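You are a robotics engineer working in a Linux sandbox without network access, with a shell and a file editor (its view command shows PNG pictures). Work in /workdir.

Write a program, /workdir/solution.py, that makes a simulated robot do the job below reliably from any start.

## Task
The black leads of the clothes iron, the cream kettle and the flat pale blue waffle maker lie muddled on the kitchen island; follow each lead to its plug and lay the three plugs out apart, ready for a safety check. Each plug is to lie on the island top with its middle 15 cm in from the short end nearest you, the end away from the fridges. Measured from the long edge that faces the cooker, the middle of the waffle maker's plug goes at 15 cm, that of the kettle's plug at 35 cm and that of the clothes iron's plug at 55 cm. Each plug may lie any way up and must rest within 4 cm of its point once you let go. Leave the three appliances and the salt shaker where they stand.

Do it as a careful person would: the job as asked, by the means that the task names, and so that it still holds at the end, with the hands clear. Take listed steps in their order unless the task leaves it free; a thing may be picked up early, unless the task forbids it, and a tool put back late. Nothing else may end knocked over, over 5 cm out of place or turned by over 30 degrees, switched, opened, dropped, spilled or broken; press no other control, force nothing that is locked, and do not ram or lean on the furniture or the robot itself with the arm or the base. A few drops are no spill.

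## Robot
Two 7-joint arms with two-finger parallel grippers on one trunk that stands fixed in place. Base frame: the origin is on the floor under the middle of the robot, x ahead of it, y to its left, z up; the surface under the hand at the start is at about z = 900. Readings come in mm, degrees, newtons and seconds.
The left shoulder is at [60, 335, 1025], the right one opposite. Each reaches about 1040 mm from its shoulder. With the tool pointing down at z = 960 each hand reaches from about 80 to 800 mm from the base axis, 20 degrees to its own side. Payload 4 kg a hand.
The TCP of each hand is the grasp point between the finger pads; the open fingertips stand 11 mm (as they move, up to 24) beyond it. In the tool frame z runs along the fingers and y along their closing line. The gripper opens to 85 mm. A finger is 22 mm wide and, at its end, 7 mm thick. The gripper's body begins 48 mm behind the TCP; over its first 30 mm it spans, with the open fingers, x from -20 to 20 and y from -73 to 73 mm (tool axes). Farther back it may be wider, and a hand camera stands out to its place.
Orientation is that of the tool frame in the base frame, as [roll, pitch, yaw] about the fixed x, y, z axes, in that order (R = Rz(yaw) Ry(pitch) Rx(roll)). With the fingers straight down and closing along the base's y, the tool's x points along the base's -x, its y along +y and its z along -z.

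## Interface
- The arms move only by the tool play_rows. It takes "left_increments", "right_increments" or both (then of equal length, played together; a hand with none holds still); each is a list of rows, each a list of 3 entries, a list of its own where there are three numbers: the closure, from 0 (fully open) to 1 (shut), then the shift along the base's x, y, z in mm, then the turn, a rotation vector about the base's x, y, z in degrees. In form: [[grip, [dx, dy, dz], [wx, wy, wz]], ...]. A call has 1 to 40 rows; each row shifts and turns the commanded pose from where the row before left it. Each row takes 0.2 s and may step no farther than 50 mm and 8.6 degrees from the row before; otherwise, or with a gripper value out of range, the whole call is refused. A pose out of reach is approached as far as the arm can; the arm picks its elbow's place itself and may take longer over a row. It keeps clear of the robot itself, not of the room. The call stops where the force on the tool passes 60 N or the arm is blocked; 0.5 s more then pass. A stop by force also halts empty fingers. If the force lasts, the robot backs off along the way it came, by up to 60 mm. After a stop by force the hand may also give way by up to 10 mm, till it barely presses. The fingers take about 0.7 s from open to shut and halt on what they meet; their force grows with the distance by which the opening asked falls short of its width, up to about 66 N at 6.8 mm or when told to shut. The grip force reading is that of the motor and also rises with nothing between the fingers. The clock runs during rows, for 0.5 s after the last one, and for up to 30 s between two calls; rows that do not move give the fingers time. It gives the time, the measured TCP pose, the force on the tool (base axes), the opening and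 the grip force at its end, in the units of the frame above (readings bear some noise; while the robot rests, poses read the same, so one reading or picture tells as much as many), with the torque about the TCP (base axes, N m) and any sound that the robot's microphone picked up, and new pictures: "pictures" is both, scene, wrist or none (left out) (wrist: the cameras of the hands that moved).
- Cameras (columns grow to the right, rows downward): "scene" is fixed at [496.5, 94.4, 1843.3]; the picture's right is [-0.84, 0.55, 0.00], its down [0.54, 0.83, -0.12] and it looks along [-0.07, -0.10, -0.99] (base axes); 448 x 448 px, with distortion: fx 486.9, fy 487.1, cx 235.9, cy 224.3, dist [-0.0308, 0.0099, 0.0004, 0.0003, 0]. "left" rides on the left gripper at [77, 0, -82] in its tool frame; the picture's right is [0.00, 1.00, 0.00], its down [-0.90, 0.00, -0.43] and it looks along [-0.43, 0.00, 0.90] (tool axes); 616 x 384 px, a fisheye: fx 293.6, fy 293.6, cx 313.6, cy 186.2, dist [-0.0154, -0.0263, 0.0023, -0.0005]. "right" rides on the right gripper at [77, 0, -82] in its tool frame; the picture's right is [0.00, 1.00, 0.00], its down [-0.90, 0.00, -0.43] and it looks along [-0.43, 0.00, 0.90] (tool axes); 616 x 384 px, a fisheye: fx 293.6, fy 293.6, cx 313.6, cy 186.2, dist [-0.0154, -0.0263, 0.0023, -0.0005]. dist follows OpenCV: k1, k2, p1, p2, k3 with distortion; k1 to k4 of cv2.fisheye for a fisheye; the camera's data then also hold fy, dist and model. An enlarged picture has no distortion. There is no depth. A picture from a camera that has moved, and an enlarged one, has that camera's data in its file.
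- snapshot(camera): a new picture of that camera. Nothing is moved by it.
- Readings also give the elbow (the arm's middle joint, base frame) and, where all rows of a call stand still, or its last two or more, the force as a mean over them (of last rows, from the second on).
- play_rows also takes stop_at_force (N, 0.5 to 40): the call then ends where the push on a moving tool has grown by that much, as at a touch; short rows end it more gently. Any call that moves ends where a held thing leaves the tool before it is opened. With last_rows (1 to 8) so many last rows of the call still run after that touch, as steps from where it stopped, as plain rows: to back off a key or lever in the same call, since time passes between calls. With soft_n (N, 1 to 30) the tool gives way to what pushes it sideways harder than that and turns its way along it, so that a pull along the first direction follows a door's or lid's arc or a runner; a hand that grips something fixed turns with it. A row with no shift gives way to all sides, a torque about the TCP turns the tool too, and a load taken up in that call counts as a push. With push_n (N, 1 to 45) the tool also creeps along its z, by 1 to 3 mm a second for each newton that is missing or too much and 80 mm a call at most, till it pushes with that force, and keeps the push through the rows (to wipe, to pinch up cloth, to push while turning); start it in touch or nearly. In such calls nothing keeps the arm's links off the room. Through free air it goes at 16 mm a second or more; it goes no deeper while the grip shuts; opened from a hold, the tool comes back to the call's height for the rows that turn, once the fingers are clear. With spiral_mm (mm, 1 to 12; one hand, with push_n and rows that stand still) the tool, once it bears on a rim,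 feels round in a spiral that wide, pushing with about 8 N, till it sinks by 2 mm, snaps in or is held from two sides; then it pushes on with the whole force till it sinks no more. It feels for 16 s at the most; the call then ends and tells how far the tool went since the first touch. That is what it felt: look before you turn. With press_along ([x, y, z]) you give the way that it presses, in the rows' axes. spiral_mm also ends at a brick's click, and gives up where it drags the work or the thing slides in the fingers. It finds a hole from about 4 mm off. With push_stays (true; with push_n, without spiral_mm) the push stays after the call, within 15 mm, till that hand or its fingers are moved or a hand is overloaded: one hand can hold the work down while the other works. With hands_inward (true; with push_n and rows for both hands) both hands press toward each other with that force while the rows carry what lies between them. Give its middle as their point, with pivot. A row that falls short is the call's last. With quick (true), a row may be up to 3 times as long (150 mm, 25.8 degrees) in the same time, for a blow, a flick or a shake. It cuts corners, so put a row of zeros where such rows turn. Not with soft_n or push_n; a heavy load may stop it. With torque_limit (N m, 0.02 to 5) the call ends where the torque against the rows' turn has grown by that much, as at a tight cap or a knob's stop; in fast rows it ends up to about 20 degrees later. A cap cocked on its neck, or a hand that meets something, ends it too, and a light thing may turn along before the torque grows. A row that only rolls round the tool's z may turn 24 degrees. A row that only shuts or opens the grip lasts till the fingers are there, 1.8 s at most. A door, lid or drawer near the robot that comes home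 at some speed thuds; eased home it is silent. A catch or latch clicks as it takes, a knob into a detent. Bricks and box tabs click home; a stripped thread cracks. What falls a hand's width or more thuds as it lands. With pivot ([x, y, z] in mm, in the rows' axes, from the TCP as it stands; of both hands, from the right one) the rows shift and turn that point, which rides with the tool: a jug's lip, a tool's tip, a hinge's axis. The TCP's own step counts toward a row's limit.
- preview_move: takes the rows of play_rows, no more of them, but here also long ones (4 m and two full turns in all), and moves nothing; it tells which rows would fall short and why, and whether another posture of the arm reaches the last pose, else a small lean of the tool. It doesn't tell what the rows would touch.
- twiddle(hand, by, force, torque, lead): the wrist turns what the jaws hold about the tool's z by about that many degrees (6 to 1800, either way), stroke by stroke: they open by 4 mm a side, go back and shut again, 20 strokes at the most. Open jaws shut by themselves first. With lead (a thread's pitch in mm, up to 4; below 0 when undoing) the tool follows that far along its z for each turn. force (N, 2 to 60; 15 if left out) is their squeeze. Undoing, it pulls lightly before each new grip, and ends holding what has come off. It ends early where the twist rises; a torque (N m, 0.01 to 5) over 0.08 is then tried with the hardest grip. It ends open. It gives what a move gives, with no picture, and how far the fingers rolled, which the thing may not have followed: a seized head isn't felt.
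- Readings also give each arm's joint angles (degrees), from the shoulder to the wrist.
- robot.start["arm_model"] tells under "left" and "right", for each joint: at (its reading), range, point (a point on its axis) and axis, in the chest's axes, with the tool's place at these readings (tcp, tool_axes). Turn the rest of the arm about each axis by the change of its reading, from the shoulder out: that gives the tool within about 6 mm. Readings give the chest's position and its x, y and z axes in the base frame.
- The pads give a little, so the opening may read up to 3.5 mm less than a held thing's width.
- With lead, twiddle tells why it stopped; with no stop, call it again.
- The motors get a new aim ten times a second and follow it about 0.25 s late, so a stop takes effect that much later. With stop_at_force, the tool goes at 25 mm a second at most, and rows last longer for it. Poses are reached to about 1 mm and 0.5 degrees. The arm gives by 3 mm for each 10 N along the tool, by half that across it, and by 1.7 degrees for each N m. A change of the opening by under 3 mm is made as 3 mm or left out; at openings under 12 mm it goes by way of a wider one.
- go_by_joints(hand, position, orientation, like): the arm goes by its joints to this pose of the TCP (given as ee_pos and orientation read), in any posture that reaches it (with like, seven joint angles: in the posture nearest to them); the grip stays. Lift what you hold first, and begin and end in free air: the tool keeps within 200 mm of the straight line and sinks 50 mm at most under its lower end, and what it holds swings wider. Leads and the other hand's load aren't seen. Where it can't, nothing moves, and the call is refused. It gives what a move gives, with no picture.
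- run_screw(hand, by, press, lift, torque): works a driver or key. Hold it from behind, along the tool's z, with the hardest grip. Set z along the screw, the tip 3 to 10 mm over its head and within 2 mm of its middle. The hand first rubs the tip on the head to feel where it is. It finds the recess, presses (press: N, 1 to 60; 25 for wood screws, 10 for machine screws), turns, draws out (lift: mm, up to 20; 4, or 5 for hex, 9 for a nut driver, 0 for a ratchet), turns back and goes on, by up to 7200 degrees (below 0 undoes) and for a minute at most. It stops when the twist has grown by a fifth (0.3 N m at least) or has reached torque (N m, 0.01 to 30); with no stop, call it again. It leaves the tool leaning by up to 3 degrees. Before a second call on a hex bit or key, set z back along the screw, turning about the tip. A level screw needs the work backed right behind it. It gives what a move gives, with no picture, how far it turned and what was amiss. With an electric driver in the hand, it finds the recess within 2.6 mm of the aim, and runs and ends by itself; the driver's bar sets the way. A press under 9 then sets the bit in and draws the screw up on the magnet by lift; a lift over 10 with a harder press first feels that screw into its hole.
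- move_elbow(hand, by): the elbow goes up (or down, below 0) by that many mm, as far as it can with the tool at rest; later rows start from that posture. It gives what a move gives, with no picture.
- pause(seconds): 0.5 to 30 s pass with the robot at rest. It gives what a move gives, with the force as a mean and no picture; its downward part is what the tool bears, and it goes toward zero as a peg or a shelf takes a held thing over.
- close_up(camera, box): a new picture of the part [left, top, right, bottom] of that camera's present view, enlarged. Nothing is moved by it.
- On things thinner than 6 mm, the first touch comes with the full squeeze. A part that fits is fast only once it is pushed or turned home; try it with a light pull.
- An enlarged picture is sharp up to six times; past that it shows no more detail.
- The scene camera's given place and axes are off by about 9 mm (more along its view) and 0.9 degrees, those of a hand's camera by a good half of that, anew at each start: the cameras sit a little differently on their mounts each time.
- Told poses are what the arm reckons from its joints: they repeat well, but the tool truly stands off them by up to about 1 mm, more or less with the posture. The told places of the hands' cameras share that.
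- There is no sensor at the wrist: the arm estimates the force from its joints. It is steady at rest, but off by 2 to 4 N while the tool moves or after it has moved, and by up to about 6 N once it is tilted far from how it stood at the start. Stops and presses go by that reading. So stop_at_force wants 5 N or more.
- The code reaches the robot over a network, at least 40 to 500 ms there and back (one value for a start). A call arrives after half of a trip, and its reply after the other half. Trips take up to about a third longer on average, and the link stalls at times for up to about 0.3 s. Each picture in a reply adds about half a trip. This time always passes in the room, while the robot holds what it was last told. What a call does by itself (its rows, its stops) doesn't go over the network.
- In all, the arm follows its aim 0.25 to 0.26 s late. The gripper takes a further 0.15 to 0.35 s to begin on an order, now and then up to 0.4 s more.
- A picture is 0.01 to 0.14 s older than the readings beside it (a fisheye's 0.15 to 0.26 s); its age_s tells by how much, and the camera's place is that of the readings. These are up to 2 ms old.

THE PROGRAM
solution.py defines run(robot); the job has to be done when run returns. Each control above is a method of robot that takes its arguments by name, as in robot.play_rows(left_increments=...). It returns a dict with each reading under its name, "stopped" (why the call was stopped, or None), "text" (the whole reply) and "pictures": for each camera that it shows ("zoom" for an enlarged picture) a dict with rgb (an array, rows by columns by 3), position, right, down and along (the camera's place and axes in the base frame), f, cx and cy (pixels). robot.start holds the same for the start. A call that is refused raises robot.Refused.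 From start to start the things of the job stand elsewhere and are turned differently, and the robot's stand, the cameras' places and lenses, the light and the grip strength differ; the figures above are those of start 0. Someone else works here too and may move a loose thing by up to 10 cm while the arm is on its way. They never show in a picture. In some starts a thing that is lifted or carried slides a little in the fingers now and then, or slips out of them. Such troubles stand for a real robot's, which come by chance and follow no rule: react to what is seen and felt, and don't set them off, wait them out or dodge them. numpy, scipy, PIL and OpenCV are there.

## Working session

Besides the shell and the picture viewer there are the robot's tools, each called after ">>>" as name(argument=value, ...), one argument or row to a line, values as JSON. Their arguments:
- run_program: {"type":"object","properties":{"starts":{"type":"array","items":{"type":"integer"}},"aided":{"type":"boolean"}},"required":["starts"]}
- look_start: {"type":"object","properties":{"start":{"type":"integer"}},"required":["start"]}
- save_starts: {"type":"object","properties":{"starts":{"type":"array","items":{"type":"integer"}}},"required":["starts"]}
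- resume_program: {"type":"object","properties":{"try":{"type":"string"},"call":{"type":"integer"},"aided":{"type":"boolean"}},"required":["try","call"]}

Start 0 reads:
clock: 0.0
left_ee_pos: [425.0, 175.7, 1099.2]
left_orientation: [-180.0, 0.0, -179.9]
left_force: [0.0, 0.0, 0.0]
left_ft_torque: [0.0, 0.0, 0.0]
left_opening: 85.0
left_grip_force: 0.0
left_joint angles: [-2.6, 14.1, -33.3, 83.0, 7.7, 85.2, 149.4]
left_elbow: [157.9, 341.1, 1434.1]
right_ee_pos: [414.7, -198.0, 1157.9]
right_orientation: [179.9, 0.0, -180.0]
right_force: [0.0, 0.0, 0.0]
right_ft_torque: [0.0, 0.0, 0.0]
right_opening: 85.0
right_grip_force: 0.1
right_joint angles: [-13.3, 12.9, -44.4, 75.1, 9.0, 95.5, 150.6]
right_elbow: [145.1, -358.0, 1436.2]
chest position: [-0.1, -0.1, 1024.8]
chest axes: [[1.0, 0.0, 0.0], [0.0, 1.0, 0.0], [0.0, 0.0, 1.0]]
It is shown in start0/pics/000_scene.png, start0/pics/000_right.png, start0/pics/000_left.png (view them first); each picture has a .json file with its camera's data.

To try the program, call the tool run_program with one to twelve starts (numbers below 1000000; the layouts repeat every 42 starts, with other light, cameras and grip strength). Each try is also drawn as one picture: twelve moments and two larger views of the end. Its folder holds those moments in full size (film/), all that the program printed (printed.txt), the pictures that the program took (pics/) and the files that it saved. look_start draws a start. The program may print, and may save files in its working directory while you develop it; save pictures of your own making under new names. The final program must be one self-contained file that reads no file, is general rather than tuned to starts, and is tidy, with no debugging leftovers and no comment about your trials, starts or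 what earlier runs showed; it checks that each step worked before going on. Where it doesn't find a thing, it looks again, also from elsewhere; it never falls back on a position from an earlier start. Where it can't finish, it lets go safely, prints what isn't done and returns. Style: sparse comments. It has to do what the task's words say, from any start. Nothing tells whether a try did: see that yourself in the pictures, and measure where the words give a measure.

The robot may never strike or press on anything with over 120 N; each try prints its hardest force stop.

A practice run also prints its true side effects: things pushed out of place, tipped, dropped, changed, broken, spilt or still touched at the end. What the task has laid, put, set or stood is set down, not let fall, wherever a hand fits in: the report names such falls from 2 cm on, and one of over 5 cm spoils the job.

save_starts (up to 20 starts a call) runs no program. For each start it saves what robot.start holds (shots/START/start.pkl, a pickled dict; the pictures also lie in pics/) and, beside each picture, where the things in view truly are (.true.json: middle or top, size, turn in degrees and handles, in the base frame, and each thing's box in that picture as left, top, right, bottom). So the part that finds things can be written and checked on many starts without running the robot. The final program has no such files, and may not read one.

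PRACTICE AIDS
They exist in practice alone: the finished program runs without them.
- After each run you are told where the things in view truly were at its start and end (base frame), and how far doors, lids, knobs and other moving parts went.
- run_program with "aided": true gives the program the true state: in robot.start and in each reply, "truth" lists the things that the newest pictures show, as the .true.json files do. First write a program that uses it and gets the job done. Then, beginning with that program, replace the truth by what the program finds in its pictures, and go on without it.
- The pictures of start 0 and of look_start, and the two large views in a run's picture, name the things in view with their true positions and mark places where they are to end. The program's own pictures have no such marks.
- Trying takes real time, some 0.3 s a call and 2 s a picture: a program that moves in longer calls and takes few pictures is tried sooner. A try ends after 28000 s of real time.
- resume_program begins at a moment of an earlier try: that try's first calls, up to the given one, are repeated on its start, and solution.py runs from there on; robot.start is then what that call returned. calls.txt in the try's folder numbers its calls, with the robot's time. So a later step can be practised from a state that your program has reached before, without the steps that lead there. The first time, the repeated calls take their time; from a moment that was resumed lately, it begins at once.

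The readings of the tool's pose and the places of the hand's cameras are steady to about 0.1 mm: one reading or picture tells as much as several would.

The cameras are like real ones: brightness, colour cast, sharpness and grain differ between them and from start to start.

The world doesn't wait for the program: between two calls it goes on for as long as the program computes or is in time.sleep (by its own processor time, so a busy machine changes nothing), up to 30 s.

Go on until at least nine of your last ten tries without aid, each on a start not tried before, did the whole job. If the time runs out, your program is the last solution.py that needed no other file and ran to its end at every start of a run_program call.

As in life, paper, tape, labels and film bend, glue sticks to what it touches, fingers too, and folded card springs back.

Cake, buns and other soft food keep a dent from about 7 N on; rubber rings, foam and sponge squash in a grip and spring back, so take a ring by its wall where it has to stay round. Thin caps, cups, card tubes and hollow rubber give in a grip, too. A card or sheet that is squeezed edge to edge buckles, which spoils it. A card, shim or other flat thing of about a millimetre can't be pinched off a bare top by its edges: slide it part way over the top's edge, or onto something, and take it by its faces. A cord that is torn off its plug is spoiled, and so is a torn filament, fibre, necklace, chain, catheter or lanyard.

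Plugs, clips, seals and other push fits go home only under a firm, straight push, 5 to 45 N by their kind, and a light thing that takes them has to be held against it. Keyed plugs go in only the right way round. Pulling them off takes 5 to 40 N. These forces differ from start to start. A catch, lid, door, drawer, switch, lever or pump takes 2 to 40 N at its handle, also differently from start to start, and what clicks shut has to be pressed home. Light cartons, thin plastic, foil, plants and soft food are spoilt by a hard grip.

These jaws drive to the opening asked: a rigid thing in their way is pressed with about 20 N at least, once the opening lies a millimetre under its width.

```bash
cd /workdir; ls -laR . | head -50; cat start0/pics/*.json; nproc; free -g; python3 -c "import cv2, scipy, numpy; print(cv2.__version__, scipy.__version__, numpy.__version__)"; pip list 2>/dev/null
```

```text
.:
total 16
drwxr-xr-x  4 agent agent 4096 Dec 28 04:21 .
drwxr-xr-x 22 root  root  4096 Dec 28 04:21 ..
drwxr-xr-x  2 agent agent 4096 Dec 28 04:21 pics
drwxr-xr-x  3 agent agent 4096 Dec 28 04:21 start0

./pics:
total 8
drwxr-xr-x 2 agent agent 4096 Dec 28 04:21 .
drwxr-xr-x 4 agent agent 4096 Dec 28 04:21 ..

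./start0:
total 12
drwxr-xr-x 3 agent agent 4096 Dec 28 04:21 .
drwxr-xr-x 4 agent agent 4096 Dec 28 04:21 ..
drwxr-xr-x 2 agent agent 4096 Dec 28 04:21 pics

./start0/pics:
total 952
drwxr-xr-x 2 agent agent   4096 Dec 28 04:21 .
drwxr-xr-x 3 agent agent   4096 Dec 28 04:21 ..
-rw-r--r-- 1 agent agent    270 Jan  1  1970 000_left.json
-rw-r--r-- 1 agent agent 352748 Jan  1  1970 000_left.png
-rw-r--r-- 1 agent agent    273 Jan  1  1970 000_right.json
-rw-r--r-- 1 agent agent 321449 Jan  1  1970 000_right.png
-rw-r--r-- 1 agent agent    270 Jan  1  1970 000_scene.json
-rw-r--r-- 1 agent agent 273429 Jan  1  1970 000_scene.png
{"position": [348.3, 175.5, 1180.8], "right": [-0.0007, 1.0, -0.0001], "down": [0.9027, 0.0006, 0.4304], "along": [0.4304, 0.0002, -0.9027], "f": 293.6, "cx": 313.6, "cy": 186.2, "fy": 293.6, "dist": [-0.0154, -0.0263, 0.0023, -0.0005], "model": "fisheye", "age_s": 0.2}{"position": [337.4, -197.7, 1238.7], "right": [-0.0005, 1.0, 0.0019], "down": [0.9025, -0.0003, 0.4307], "along": [0.4307, 0.0018, -0.9025], "f": 293.6, "cx": 313.6, "cy": 186.2, "fy": 293.6, "dist": [-0.0154, -0.0263, 0.0023, -0.0005], "model": "fisheye", "age_s": 0.249}{"position": [496.5, 94.4, 1843.3], "right": [-0.8361, 0.5486, 0.0], "down": [0.5445, 0.8298, -0.1221], "along": [-0.067, -0.1021, -0.9925], "f": 486.9, "cx": 235.9, "cy": 224.3, "fy": 487.1, "dist": [-0.0308, 0.0099, 0.0004, 0.0003, 0], "model": "radial", "age_s": 0.1}2
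               total        used        free      shared  buff/cache   available
Mem:               3           0           3           0           0           3
Swap:              0           0           0
4.12.0 1.16.1 2.3.5
```

View /workdir/start0/pics/000_scene.png

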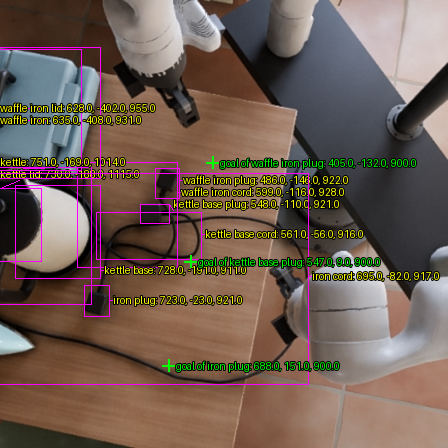

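View /workdir/start0/pics/000_left.png

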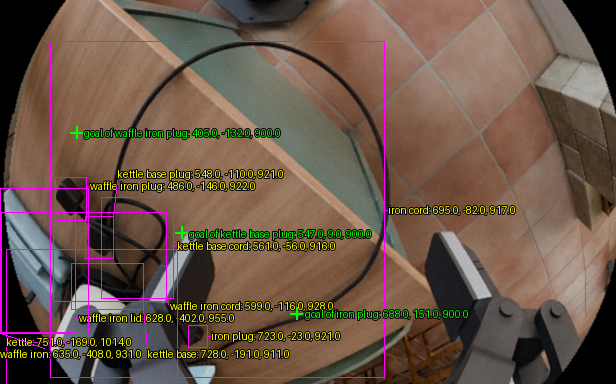

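View /workdir/start0/pics/000_right.png

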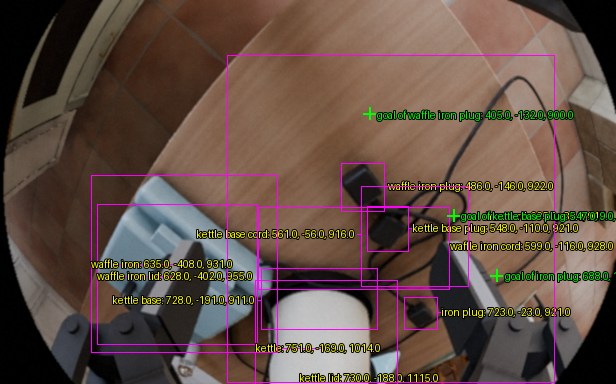

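>>> save_starts(
  starts=[0,1,2,3,4,5,6,7,8,9,10,11,12,13,14,15,16,17,18,19],
)

```text
shots/0: start.pkl, pics/000_scene.true.json, pics/000_right.true.json, pics/000_left.true.json
shots/1: start.pkl, pics/000_scene.true.json, pics/000_right.true.json, pics/000_left.true.json
shots/2: start.pkl, pics/000_scene.true.json, pics/000_right.true.json, pics/000_left.true.json
shots/3: start.pkl, pics/000_scene.true.json, pics/000_right.true.json, pics/000_left.true.json
shots/4: start.pkl, pics/000_scene.true.json, pics/000_right.true.json, pics/000_left.true.json
shots/5: start.pkl, pics/000_scene.true.json, pics/000_right.true.json, pics/000_left.true.json
shots/6: start.pkl, pics/000_scene.true.json, pics/000_right.true.json, pics/000_left.true.json
shots/7: start.pkl, pics/000_scene.true.json, pics/000_right.true.json, pics/000_left.true.json
shots/8: start.pkl, pics/000_scene.true.json, pics/000_right.true.json, pics/000_left.true.json
shots/9: start.pkl, pics/000_scene.true.json, pics/000_right.true.json, pics/000_left.true.json
shots/10: start.pkl, pics/000_scene.true.json, pics/000_right.true.json, pics/000_left.true.json
shots/11: start.pkl, pics/000_scene.true.json, pics/000_right.true.json, pics/000_left.true.json
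shots/12: start.pkl, pics/000_scene.true.json, pics/000_right.true.json, pics/000_left.true.json
shots/13: start.pkl, pics/000_scene.true.json, pics/000_right.true.json, pics/000_left.true.json
shots/14: start.pkl, pics/000_scene.true.json, pics/000_right.true.json, pics/000_left.true.json
shots/15: start.pkl, pics/000_scene.true.json, pics/000_right.true.json, pics/000_left.true.json
shots/16: start.pkl, pics/000_scene.true.json, pics/000_right.true.json, pics/000_left.true.json
shots/17: start.pkl, pics/000_scene.true.json, pics/000_right.true.json, pics/000_left.true.json
shots/18: start.pkl, pics/000_scene.true.json, pics/000_right.true.json, pics/000_left.true.json
shots/19: start.pkl, pics/000_scene.true.json, pics/000_right.true.json, pics/000_left.true.json
```

>>> save_starts(
  starts=[20,21,22,23,24,25,26,27,28,29,30,31,32,33,34,35,36,37,38,39],
)

```text
shots/20: start.pkl, pics/000_scene.true.json, pics/000_right.true.json, pics/000_left.true.json
shots/21: start.pkl, pics/000_scene.true.json, pics/000_right.true.json, pics/000_left.true.json
shots/22: start.pkl, pics/000_scene.true.json, pics/000_right.true.json, pics/000_left.true.json
shots/23: start.pkl, pics/000_scene.true.json, pics/000_right.true.json, pics/000_left.true.json
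shots/24: start.pkl, pics/000_scene.true.json, pics/000_right.true.json, pics/000_left.true.json
shots/25: start.pkl, pics/000_scene.true.json, pics/000_right.true.json, pics/000_left.true.json
shots/26: start.pkl, pics/000_scene.true.json, pics/000_right.true.json, pics/000_left.true.json
shots/27: start.pkl, pics/000_scene.true.json, pics/000_right.true.json, pics/000_left.true.json
shots/28: start.pkl, pics/000_scene.true.json, pics/000_right.true.json, pics/000_left.true.json
shots/29: start.pkl, pics/000_scene.true.json, pics/000_right.true.json, pics/000_left.true.json
shots/30: start.pkl, pics/000_scene.true.json, pics/000_right.true.json, pics/000_left.true.json
shots/31: start.pkl, pics/000_scene.true.json, pics/000_right.true.json, pics/000_left.true.json
shots/32: start.pkl, pics/000_scene.true.json, pics/000_right.true.json, pics/000_left.true.json
shots/33: start.pkl, pics/000_scene.true.json, pics/000_right.true.json, pics/000_left.true.json
shots/34: start.pkl, pics/000_scene.true.json, pics/000_right.true.json, pics/000_left.true.json
shots/35: start.pkl, pics/000_scene.true.json, pics/000_right.true.json, pics/000_left.true.json
shots/36: start.pkl, pics/000_scene.true.json, pics/000_right.true.json, pics/000_left.true.json
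shots/37: start.pkl, pics/000_scene.true.json, pics/000_right.true.json, pics/000_left.true.json
shots/38: start.pkl, pics/000_scene.true.json, pics/000_right.true.json, pics/000_left.true.json
shots/39: start.pkl, pics/000_scene.true.json, pics/000_right.true.json, pics/000_left.true.json
```

```bash
cd /workdir; ls -R shots/0; cat shots/0/pics/000_scene.true.json; python3 -c "
import pickle
d=pickle.load(open('shots/0/start.pkl','rb'))
for k,v in d.items():
    if k=='pictures':
        for c,p in v.items(): print(c,{a:(b.shape if a=='rgb' else b) for a,b in p.items()})
    else: print(k,repr(v))
"
```

```text
shots/0:
pics
start.pkl

shots/0/pics:
000_left.json
000_left.png
000_left.true.json
000_right.json
000_right.png
000_right.true.json
000_scene.json
000_scene.png
000_scene.true.json
{"time_s": 0.0, "things": [{"name": "waffle iron plug", "centre": [486.0, -146.0, 922.0], "size": [36.0, 40.0, 43.0], "yaw": 128.0, "tilt": 1, "foot_top_z": [900.0, 944.0], "box": [155, 168, 179, 198]}, {"name": "island top", "top": [887.0, -329.0, 900.0], "size": [1220.0, 660.0], "yaw": -45.0}, {"name": "kettle base plug", "centre": [548.0, -110.0, 921.0], "size": [36.0, 40.0, 43.0], "yaw": -122.0, "tilt": 7, "foot_top_z": [897.0, 946.0], "box": [140, 204, 169, 223]}, {"name": "iron plug", "centre": [723.0, -23.0, 921.0], "size": [36.0, 40.0, 43.0], "yaw": -48.0, "tilt": 1, "foot_top_z": [900.0, 943.0], "box": [84, 285, 109, 316]}, {"name": "waffle iron cord", "centre": [599.0, -116.0, 928.0], "corners": [[615.0, -276.0, 920.0], [649.0, -186.0, 926.0], [590.0, -23.0, 924.0], [510.0, -128.0, 932.0]], "top_z": 947.0, "box": [77, 162, 177, 267]}, {"name": "kettle base cord", "centre": [561.0, -56.0, 916.0], "corners": [[490.0, -50.0, 931.0], [665.0, -127.0, 912.0], [665.0, -127.0, 912.0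], [522.0, 0.0, 923.0]], "top_z": 931.0, "box": [96, 212, 201, 259]}, {"name": "kettle lid", "centre": [730.0, -188.0, 1115.0], "handles": [[719.0, -200.0, 1138.0]], "moves": "turns", "axis": [-0.71, 0.71, 0.0], "pivot": [772.0, -147.0, 1115.0], "now": -0.0, "shut_open": [0.0, 82.0], "box": [-3, 188, 41, 261]}, {"name": "waffle iron lid", "centre": [628.0, -402.0, 955.0], "handles": [[658.0, -431.0, 1009.0]], "moves": "turns", "axis": [-0.71, -0.71, 0.0], "pivot": [571.0, -345.0, 961.0], "now": -0.0, "shut_open": [0.0, 100.0], "box": [-3, 49, 81, 170]}, {"name": "kettle", "centre": [751.0, -169.0, 1014.0], "size": [219.0, 156.0, 196.0], "yaw": 45.0, "tilt": 0, "foot_top_z": [916.0, 1112.0], "handles": [[817.0, -103.0, 1029.0]], "box": [-3, 167, 91, 304]}, {"name": "iron cord", "centre": [695.0, -82.0, 917.0], "corners": [[341.0, 102.0, 866.0], [864.0, -362.0, 906.0], [1066.0, -228.0, 964.0], [514.0, 258.0, 877.0]], "top_z": 1026.0, "box": [-3, 173, 308, 384]}, {"name": "waffle iron", "centre": [635.0, -408.0, 931.0], "size": [220.0, 215.0, 62.0], "yaw": 45.0, "tilt": 0, "foot_top_z": [900.0, 962.0], "box": [-3, 47, 100, 178]}, {"name": "kettle base", "centre": [728.0, -191.0, 911.0], "size": [179.0, 179.0, 23.0], "yaw": 45.0, "tilt": 0, "foot_top_z": [900.0, 923.0], "box": [15, 185, 100, 278]}]}stopped None
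text 'clock: 0.0\nleft_ee_pos: [425.0, 175.7, 1099.2]\nleft_orientation: [-180.0, 0.0, -179.9]\nleft_force: [0.0, 0.0, 0.0]\nleft_ft_torque: [0.0, 0.0, 0.0]\nleft_opening: 85.0\nleft_grip_force: 0.0\nleft_joint angles: [-2.6, 14.1, -33.3, 83.0, 7.7, 85.2, 149.4]\nleft_elbow: [157.9, 341.1, 1434.1]\nright_ee_pos: [414.7, -198.0, 1157.9]\nright_orientation: [179.9, 0.0, -180.0]\nright_force: [0.0, 0.0, 0.0]\nright_ft_torque: [0.0, 0.0, 0.0]\nright_opening: 85.0\nright_grip_force: 0.1\nright_joint angles: [-13.3, 12.9, -44.4, 75.1, 9.0, 95.5, 150.6]\nright_elbow: [145.1, -358.0, 1436.2]\nchest position: [-0.1, -0.1, 1024.8]\nchest axes: [[1.0, 0.0, 0.0], [0.0, 1.0, 0.0], [0.0, 0.0, 1.0]]'
clock 0.0
left_ee_pos [425.0, 175.7, 1099.2]
left_orientation [-180.0, 0.0, -179.9]
left_force [0.0, 0.0, 0.0]
left_ft_torque [0.0, 0.0, 0.0]
left_opening 85.0
left_grip_force 0.0
left_joint angles [-2.6, 14.1, -33.3, 83.0, 7.7, 85.2, 149.4]
left_elbow [157.9, 341.1, 1434.1]
right_ee_pos [414.7, -198.0, 1157.9]
right_orientation [179.9, 0.0, -180.0]
right_force [0.0, 0.0, 0.0]
right_ft_torque [0.0, 0.0, 0.0]
right_opening 85.0
right_grip_force 0.1
right_joint angles [-13.3, 12.9, -44.4, 75.1, 9.0, 95.5, 150.6]
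right_elbow [145.1, -358.0, 1436.2]
chest position [-0.1, -0.1, 1024.8]
chest axes [[1.0, 0.0, 0.0], [0.0, 1.0, 0.0], [0.0, 0.0, 1.0]]
scene {'position': array([ 496.5,   94.4, 1843.3]), 'right': array([-0.8361,  0.5486,  0.    ]), 'down': array([ 0.5445,  0.8298, -0.1221]), 'along': array([-0.067 , -0.1021, -0.9925]), 'f': 486.9, 'cx': 235.9, 'cy': 224.3, 'fy': 487.1, 'dist': array([-0.0308,  0.0099,  0.0004,  0.0003,  0.    ]), 'model': 'radial', 'age_s': 0.1, 'rgb': (448, 448, 3)}
right {'position': array([ 337.4, -197.7, 1238.7]), 'right': array([-5.0e-04,  1.0e+00,  1.9e-03]), 'down': array([ 9.025e-01, -3.000e-04,  4.307e-01]), 'along': array([ 0.4307,  0.0018, -0.9025]), 'f': 293.6, 'cx': 313.6, 'cy': 186.2, 'fy': 293.6, 'dist': array([-0.0154, -0.0263,  0.0023, -0.0005]), 'model': 'fisheye', 'age_s': 0.249, 'rgb': (384, 616, 3)}
left {'position': array([ 348.3,  175.5, 1180.8]), 'right': array([-7.e-04,  1.e+00, -1.e-04]), 'down': array([9.027e-01, 6.000e-04, 4.304e-01]), 'along': array([ 4.304e-01,  2.000e-04, -9.027e-01]), 'f': 293.6, 'cx': 313.6, 'cy': 186.2, 'fy': 293.6, 'dist': array([-0.0154, -0.0263,  0.0023, -0.0005]), 'model': 'fisheye', 'age_s': 0.2, 'rgb': (384, 616, 3)}
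arm_model {'left': {'at': [-2.61, 14.06, -33.28, 82.97, 7.65, 85.23, 149.42], 'range': [[-175.0, 175.0], [-126.0, 126.0], [-175.0, 175.0], [2.0, 145.0], [-175.0, 175.0], [-117.0, 117.0], [-175.0, 175.0]], 'point': [[60.0, 330.0, -128.4], [59.8, 335.4, 0.0], [110.5, 344.1, 204.1], [158.4, 340.9, 409.0], [334.2, 229.9, 392.6], [425.1, 176.2, 383.8], [425.0, 175.9, 216.3]], 'axis': [[0.0, 0.0, -1.0], [-0.0455, 0.999, 0.0], [0.2427, 0.0111, 0.97], [0.4938, 0.8593, -0.1333], [0.8585, -0.5061, -0.0829], [0.5078, 0.8615, -0.0006], [0.0, -0.0007, -1.0]], 'slides': [False, False, False, False, False, False, False], 'tcp': [425.0, 175.8, 74.3], 'tool_axes': [[-1.0, -0.001, 0.0], [-0.001, 1.0, -0.0007], [0.0, -0.0007, -1.0]]}, 'right': {'at': [-13.35, 12.89, -44.39, 75.06, 8.99, 95.53, 150.62], 'range': [[-175.0, 175.0], [-126.0, 126.0], [-175.0, 175.0], [2.0, 145.0], [-175.0, 175.0], [-117.0, 117.0], [-175.0, 175.0]], 'point': [[60.0, -330.0, -128.4], [58.8, -335.2, 0.0], [102.9, -352.3, 205.1], [145.4, -357.7, 411.2], [322.9, -250.3, 432.4], [414.7, -198.4, 442.7], [414.7, -198.0, 275.3]], 'axis': [[0.0, 0.0, 1.0], [0.2309, 0.973, 0.0], [-0.217, 0.0515, -0.9748], [-0.4985, 0.8527, 0.156], [-0.8669, -0.489, -0.0973], [-0.4914, 0.871, 0.0006], [-0.0006, -0.001, 1.0]], 'slides': [False, False, False, False, False, False, False], 'tcp': [414.8, -197.9, 133.2], 'tool_axes': [[-1.0, -0.0008, -0.0006], [-0.0008, 1.0, 0.001], [0.0006, 0.001, -1.0]]}}
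```

>>> save_starts(
  starts=[40,41],
)

```text
shots/40: start.pkl, pics/000_scene.true.json, pics/000_right.true.json, pics/000_left.true.json
shots/41: start.pkl, pics/000_scene.true.json, pics/000_right.true.json, pics/000_left.true.json
```

```bash
cd /workdir; mkdir -p dev view; cat > dev/mont.py <<'E'
import pickle,cv2,numpy as np,sys
def load(s): return pickle.load(open(f'/workdir/shots/{s}/start.pkl','rb'))
for k in range(4):
    ims=[]
    for s in range(k*12,k*12+12):
        if s<42:
            im=load(s)['pictures']['scene']['rgb'][:,:,::-1].copy()
            cv2.putText(im,str(s),(5,20),0,0.7,(0,255,0),2)
        else: im=np.zeros((448,448,3),np.uint8)
        ims.append(im)
    cv2.imwrite(f'/workdir/view/m{k}.png',np.vstack([np.hstack(ims[i*4:i*4+4]) for i in range(3)]))
E
python3 dev/mont.py
```

```text
(no output)
```

View /workdir/view/m0.png

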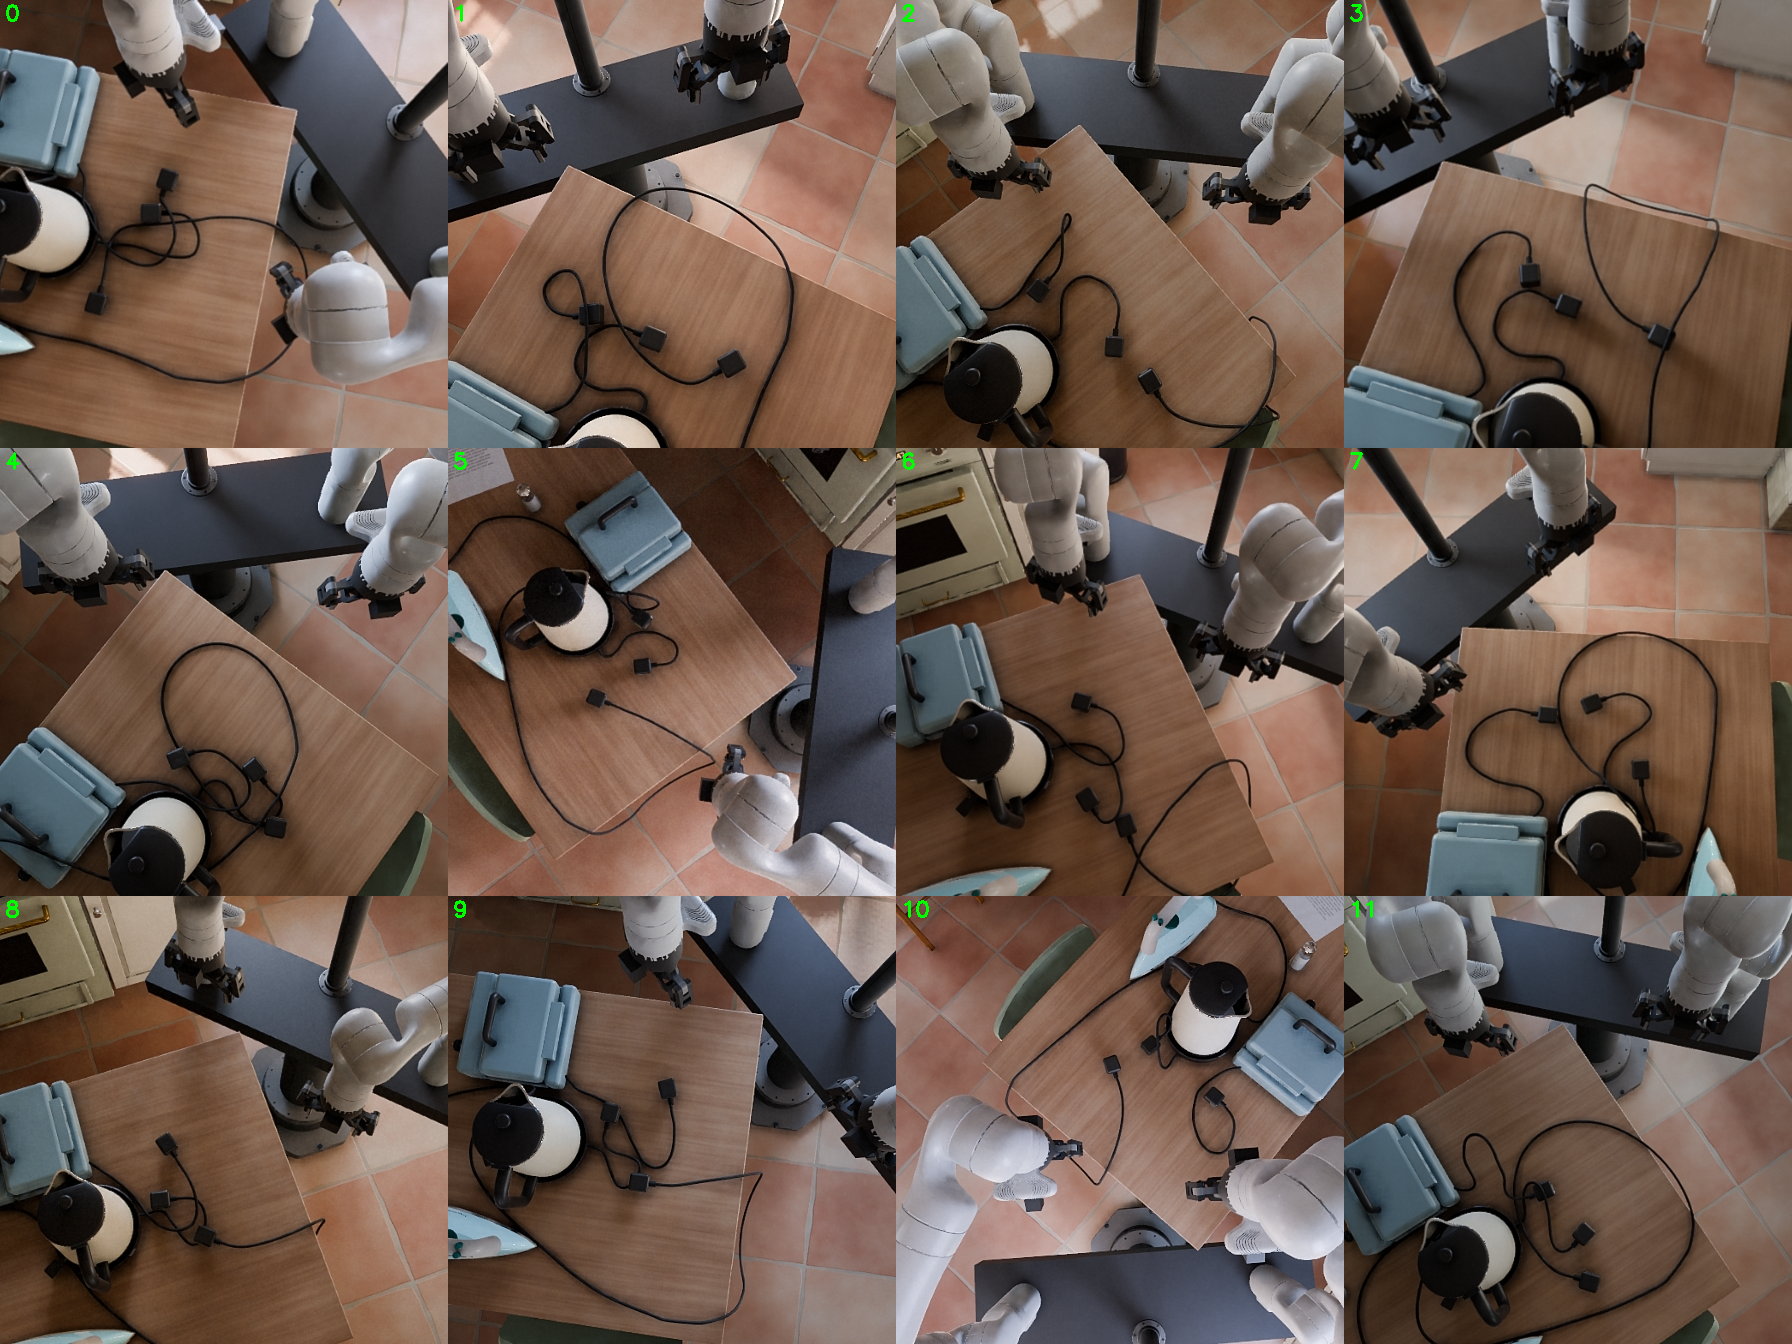

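View /workdir/view/m1.png

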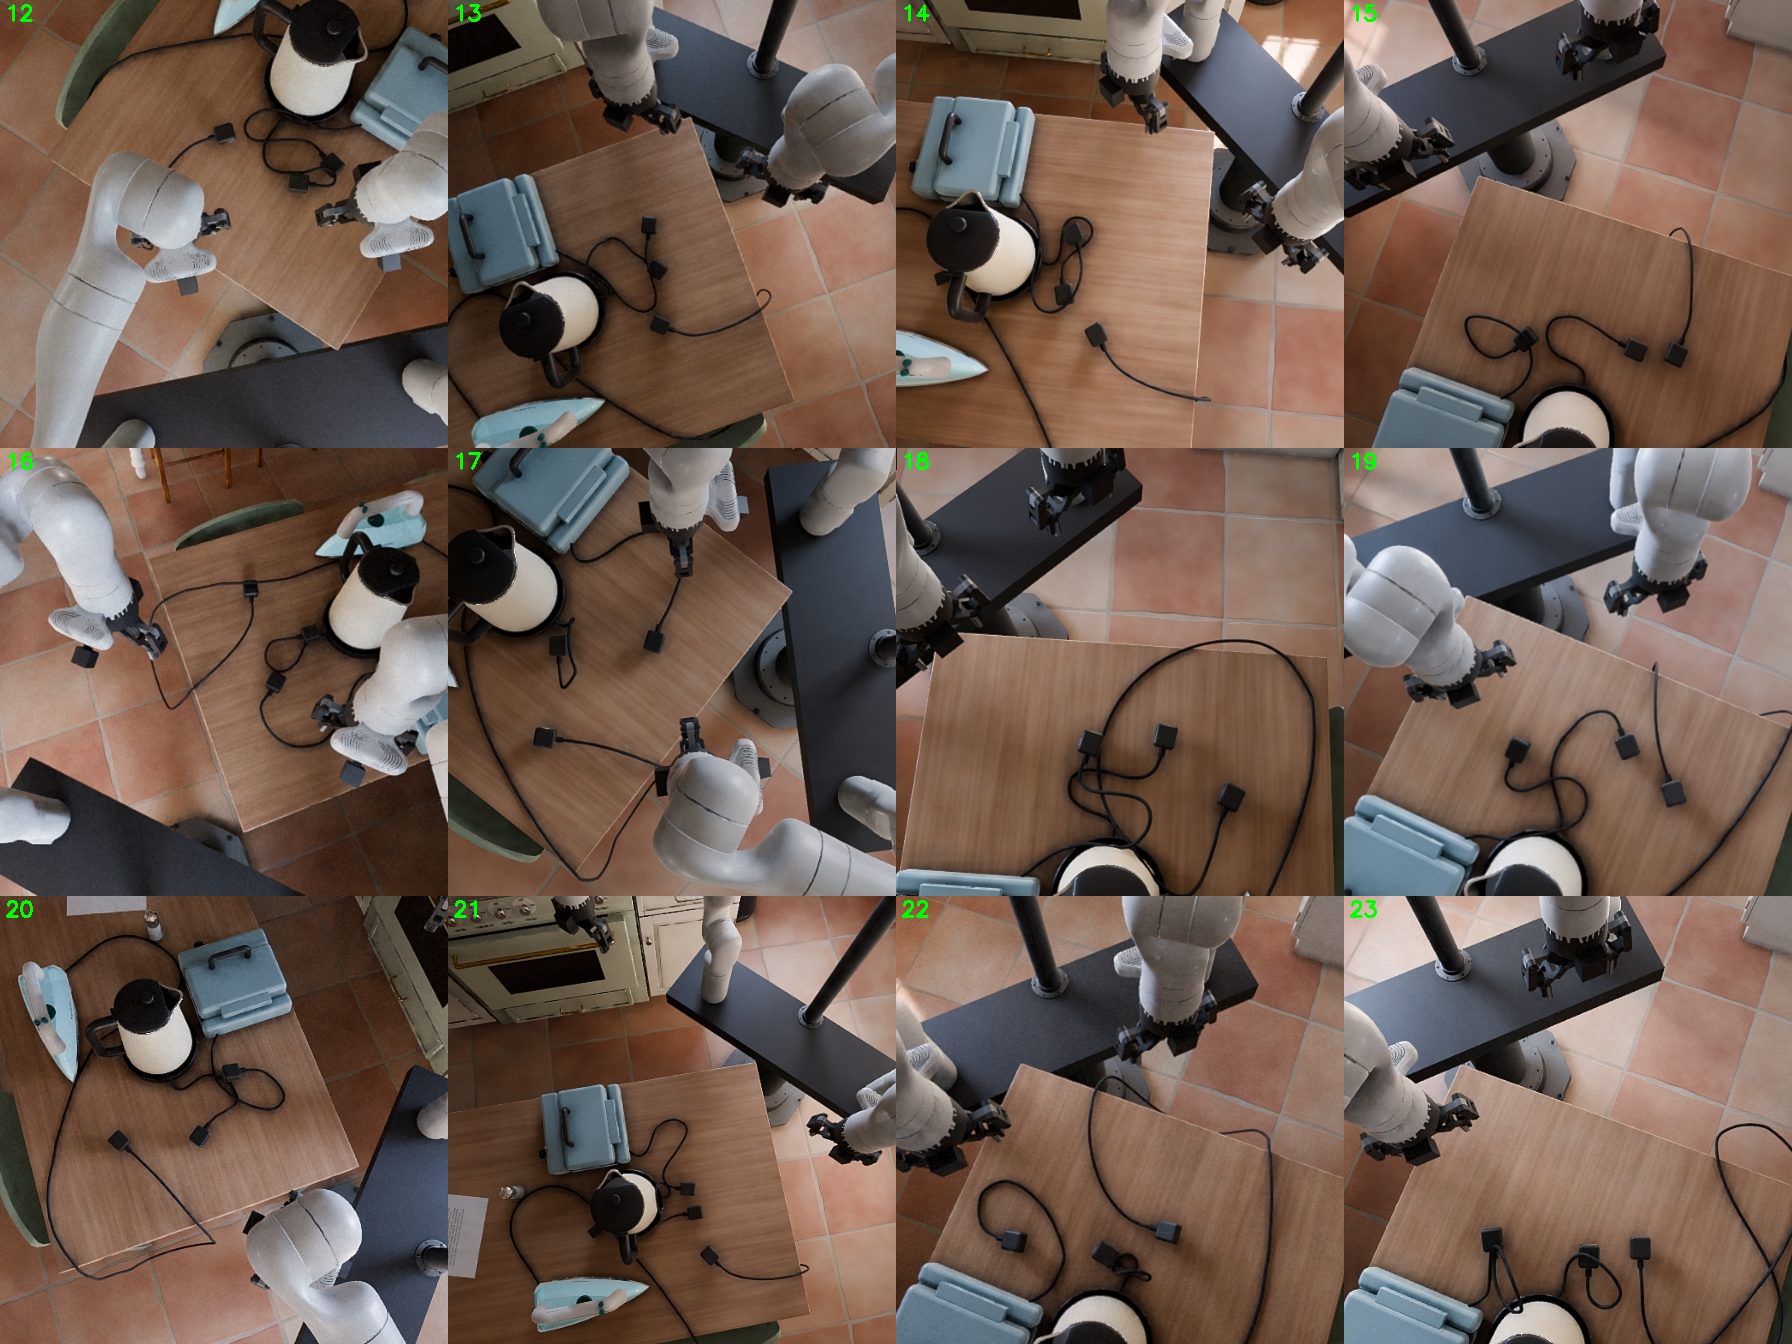

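View /workdir/view/m2.png

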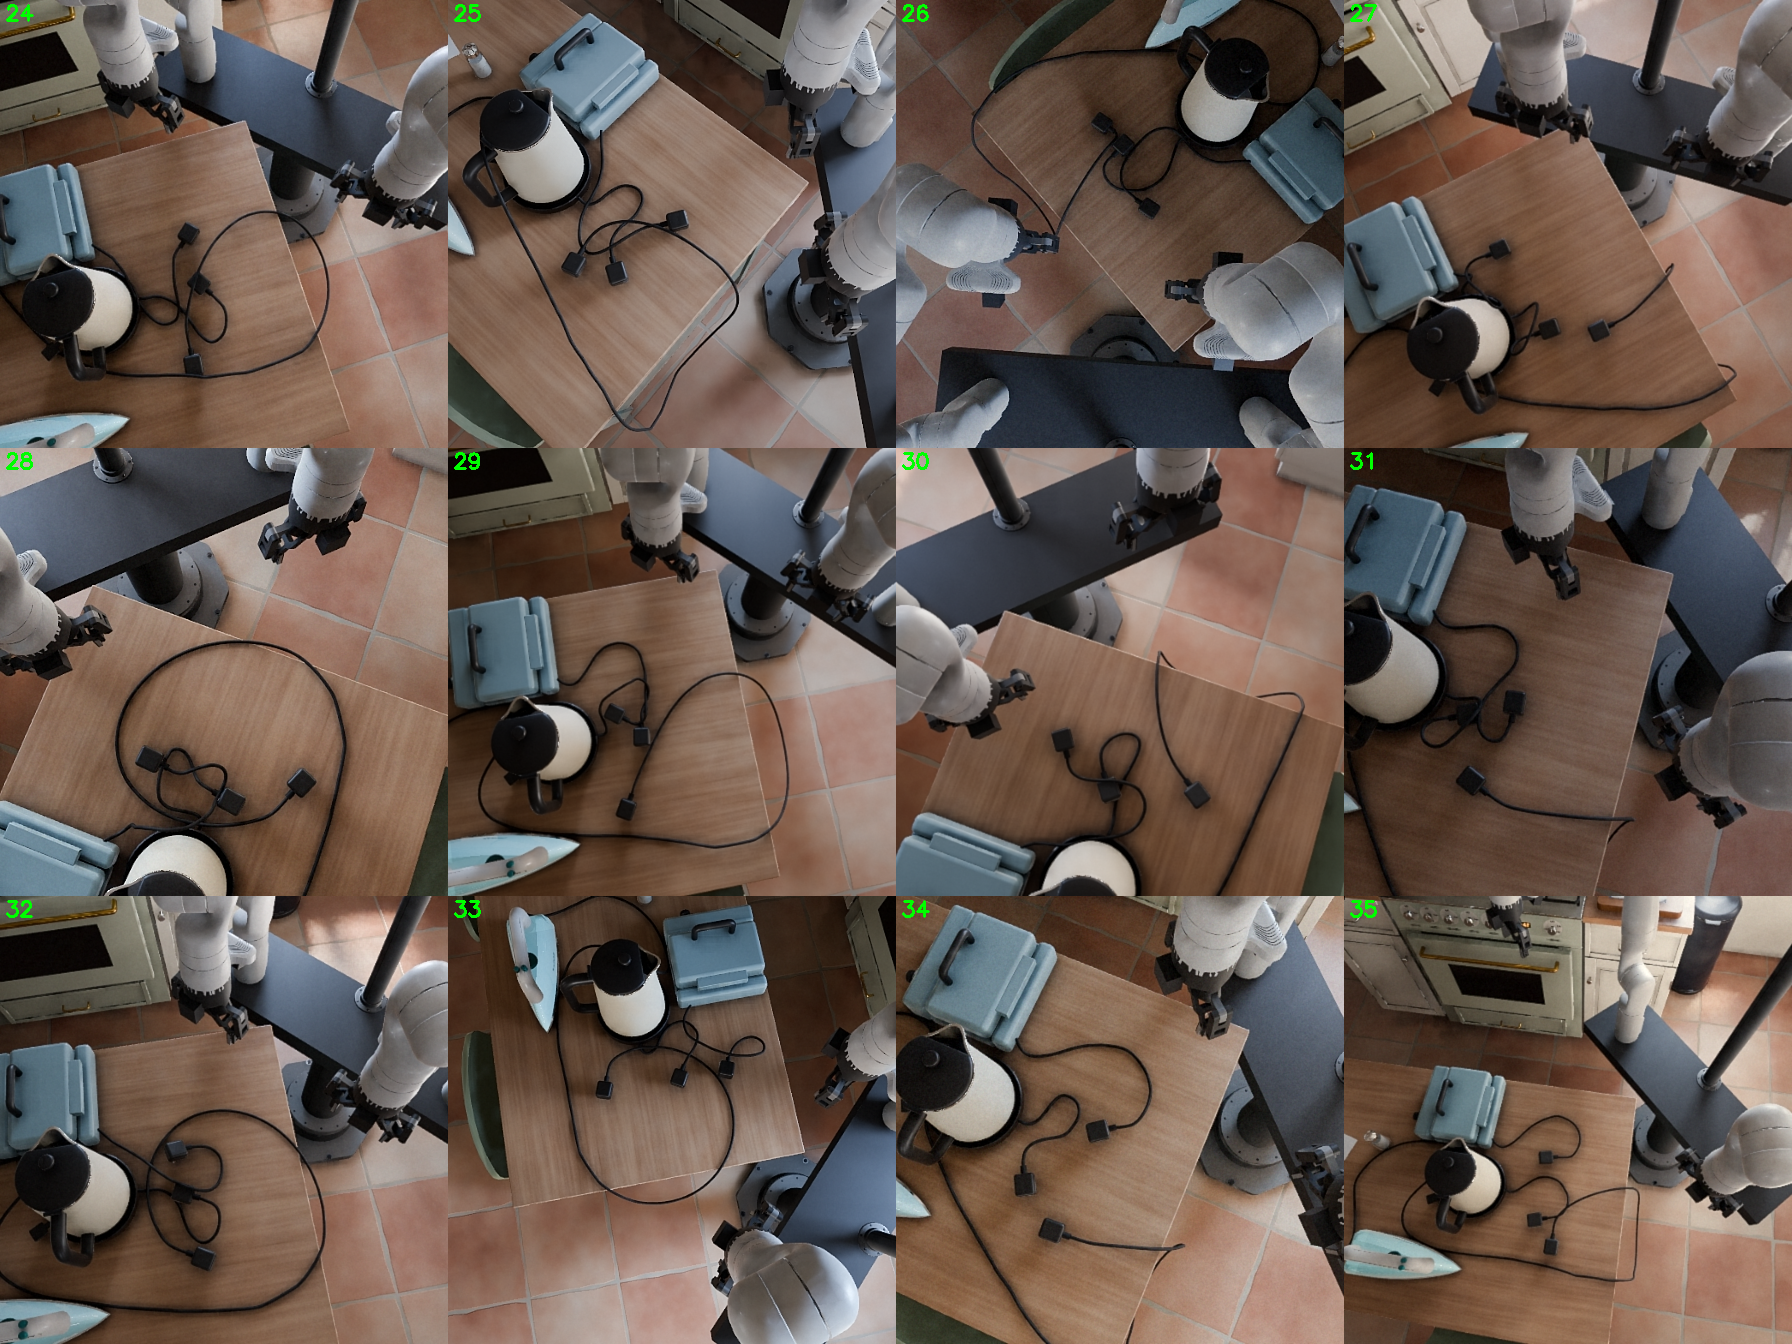

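```bash
cd /workdir; cat > dev/common.py <<'E'
import pickle,cv2,numpy as np,sys,json
def load(s): return pickle.load(open(f'/workdir/shots/{s}/start.pkl','rb'))
def truth(s):
    T={}
    for c in ('scene','left','right'):
        for t in json.load(open(f'/workdir/shots/{s}/pics/000_{c}.true.json'))['things']:
            T.setdefault(t['name'],t)
    return T
def frame(T):
    t=T['island top']; a=np.radians(t['yaw']); u=np.array([np.cos(a),np.sin(a)])
    if u[0]<0: u=-u
    v=np.array([-u[1],u[0]])
    o=np.array(t['top'][:2])-u*t['size'][0]/2-v*t['size'][1]/2
    return o,u,v
E
cat > dev/list.py <<'E'
from common import *
names=set()
for s in range(42):
    T=truth(s); names|=set(T)
    o,u,v=frame(T); t=T['island top']
    f=lambda n:(lambda p:'(%4d,%4d)'%((p-o)@u,(p-o)@v))(np.array(T[n]['centre'][:2])) if n in T else '     -     '
    g=lambda n: f(n)+' z%d t%2d'%(T[n]['centre'][2],T[n]['tilt']) if n in T else '-'
    print(s,o.round(),t['yaw'],t['top'][2],t['size'],'W',g('waffle iron plug'),'K',g('kettle base plug'),'I',g('iron plug'),'|',f('waffle iron'),f('kettle base'),f('iron'),f('salt shaker'))
print(names)
E
cd dev; python3 list.py
```

```text
0 [ 222. -131.] -45.0 900.0 [1220.0, 660.0] W ( 197, 175) z922 t 1 K ( 215, 245) z921 t 7 I ( 277, 430) z921 t 1 | ( 487,  95) ( 399, 315)      -           -     
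1 [258. -95.] -45.0 900.0 [1220.0, 660.0] W ( 205, 168) z920 t19 K ( 197, 279) z921 t 2 I ( 173, 413) z921 t 6 |      -           -           -           -     
2 [ 222. -131.] -45.0 900.0 [1220.0, 660.0] W ( 267, 224) z921 t 1 K ( 219, 403) z921 t 4 I ( 206, 494) z921 t 4 | ( 487,  95) ( 399, 315)      -           -     
3 [293. -60.] -45.0 900.0 [1220.0, 660.0] W ( 160, 216) z921 t 9 K ( 193, 296) z921 t 3 I ( 201, 462) z921 t13 |      -           -           -           -     
4 [258. -95.] -45.0 900.0 [1220.0, 660.0] W ( 263, 242) z921 t 2 K ( 190, 371) z921 t 1 I ( 252, 470) z921 t 4 |      -           -           -           -     
5 [293. -60.] -45.0 900.0 [1220.0, 660.0] W ( 302, 190) z921 t 4 K ( 212, 256) z921 t 2 I ( 216, 383) z921 t 6 |      -           -           -           -     
6 [ 222. -131.] -45.0 900.0 [1220.0, 660.0] W ( 219, 249) z921 t 6 K ( 272, 441) z921 t 1 I ( 219, 512) z921 t 2 | ( 487,  95) ( 399, 315)      -           -     
7 [258. -95.] -45.0 900.0 [1220.0, 660.0] W ( 170, 190) z921 t 0 K ( 143, 280) z921 t12 I ( 272, 389) z921 t 3 | ( 487,  94) ( 400, 314)      -           -     
8 [ 293. -131.] -45.0 900.0 [1220.0, 660.0] W ( 211, 192) z921 t 3 K ( 257, 304) z921 t 0 I ( 192, 402) z921 t 3 |      -           -           -           -     
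9 [258. -95.] -45.0 900.0 [1220.0, 660.0] W ( 158, 175) z921 t 1 K ( 269, 242) z921 t 2 I ( 189, 374) z921 t 1 | ( 487,  94) ( 400, 314)      -           -     
10 [ 222. -131.] -45.0 900.0 [1220.0, 660.0] W ( 276, 181) z921 t 3 K ( 274, 378) z921 t 4 I ( 178, 419) z921 t10 |      -           -           -           -     
11 [293. -60.] -45.0 900.0 [1220.0, 660.0] W ( 219, 286) z921 t 0 K ( 196, 405) z921 t 1 I ( 237, 493) z921 t 6 | ( 487,  94) ( 399, 315)      -           -     
12 [ 222. -131.] -45.0 900.0 [1220.0, 660.0] W ( 272, 180) z921 t 6 K ( 204, 217) z921 t 2 I ( 209, 392) z921 t 4 | ( 487,  95) ( 399, 315)      -           -     
13 [258. -95.] -45.0 900.0 [1220.0, 660.0] W ( 153, 194) z921 t 1 K ( 169, 295) z921 t 0 I ( 204, 412) z921 t 5 |      -           -           -           -     
14 [293. -60.] -45.0 900.0 [1220.0, 660.0] W ( 250, 252) z921 t 0 K ( 250, 375) z921 t 0 I ( 178, 443) z921 t 5 | ( 487,  94) ( 399, 315)      -           -     
15 [328. -95.] -45.0 900.0 [1220.0, 660.0] W ( 256, 187) z921 t17 K ( 212, 390) z921 t 0 I ( 197, 466) z921 t 3 |      -           -           -           -     
16 [258. -95.] -45.0 900.0 [1220.0, 660.0] W ( 148, 238) z921 t 1 K ( 271, 320) z921 t 9 I ( 183, 483) z921 t 9 | ( 487,  94) ( 400, 314)      -           -     
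17 [ 222. -131.] -45.0 900.0 [1220.0, 660.0] W ( 129, 229) z921 t 0 K ( 269, 346) z921 t 7 I ( 181, 502) z921 t 5 | ( 487,  95) ( 399, 315)      -           -     
18 [258. -95.] -45.0 900.0 [1220.0, 660.0] W ( 163, 267) z921 t 3 K ( 144, 390) z921 t 2 I ( 235, 501) z921 t 1 |      -           -           -           -     
19 [258. -95.] -45.0 900.0 [1220.0, 660.0] W ( 203, 196) z920 t20 K ( 127, 369) z921 t 0 I ( 170, 472) z921 t 6 | ( 487,  94) ( 400, 314)      -           -     
20 [258. -95.] -45.0 900.0 [1220.0, 660.0] W ( 274, 180) z921 t14 K ( 153, 293) z921 t 1 I ( 204, 466) z921 t 5 |      -           -           -           -     
21 [293. -60.] -45.0 900.0 [1220.0, 660.0] W ( 237, 303) z921 t 1 K ( 228, 368) z921 t 6 I ( 211, 480) z921 t 8 |      -           -           -           -     
22 [ 222. -131.] -45.0 900.0 [1220.0, 660.0] W ( 294, 116) z920 t21 K ( 259, 272) z921 t 1 I ( 185, 364) z920 t25 | ( 487,  95) ( 399, 315)      -           -     
23 [293. -60.] -45.0 900.0 [1220.0, 660.0] W ( 258, 172) z921 t 8 K ( 225, 339) z921 t 6 I ( 181, 417) z921 t 1 | ( 487,  94) ( 399, 315)      -           -     
24 [258. -95.] -45.0 900.0 [1220.0, 660.0] W ( 173, 214) z921 t 1 K ( 181, 321) z921 t 7 I ( 233, 473) z921 t 2 | ( 487,  94) ( 400, 314)      -           -     
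25 [ 293. -131.] -45.0 900.0 [1220.0, 660.0] W ( 119, 227) z921 t 0 K ( 136, 380) z921 t 3 I ( 209, 421) z921 t 8 |      -           -           -           -     
26 [258. -95.] -45.0 900.0 [1220.0, 660.0] W ( 136, 240) z921 t 1 K ( 186, 384) z921 t 2 I ( 182, 453) z921 t 0 |      -           -           -           -     
27 [ 222. -131.] -45.0 900.0 [1220.0, 660.0] W ( 267, 178) z921 t 3 K ( 246, 373) z921 t10 I ( 161, 423) z921 t 1 |      -           -           -           -     
28 [ 293. -131.] -45.0 900.0 [1220.0, 660.0] W ( 229, 198) z921 t 0 K ( 245, 349) z921 t 0 I ( 176, 448) z921 t 4 | ( 486,  95) ( 399, 315)      -           -     
29 [328. -95.] -45.0 900.0 [1220.0, 660.0] W ( 263, 276) z921 t 5 K ( 214, 338) z921 t 9 I ( 270, 479) z921 t 3 | ( 488,  95)      -           -           -     Traceback (most recent call last):
  File "/workdir/dev/list.py", line 5, in <module>
    o,u,v=frame(T); t=T['island top']
          ~~~~~^^^
  File "/workdir/dev/common.py", line 10, in frame
    t=T['island top']; a=np.radians(t['yaw']); u=np.array([np.cos(a),np.sin(a)])
      ~^^^^^^^^^^^^^^
KeyError: 'island top'
```

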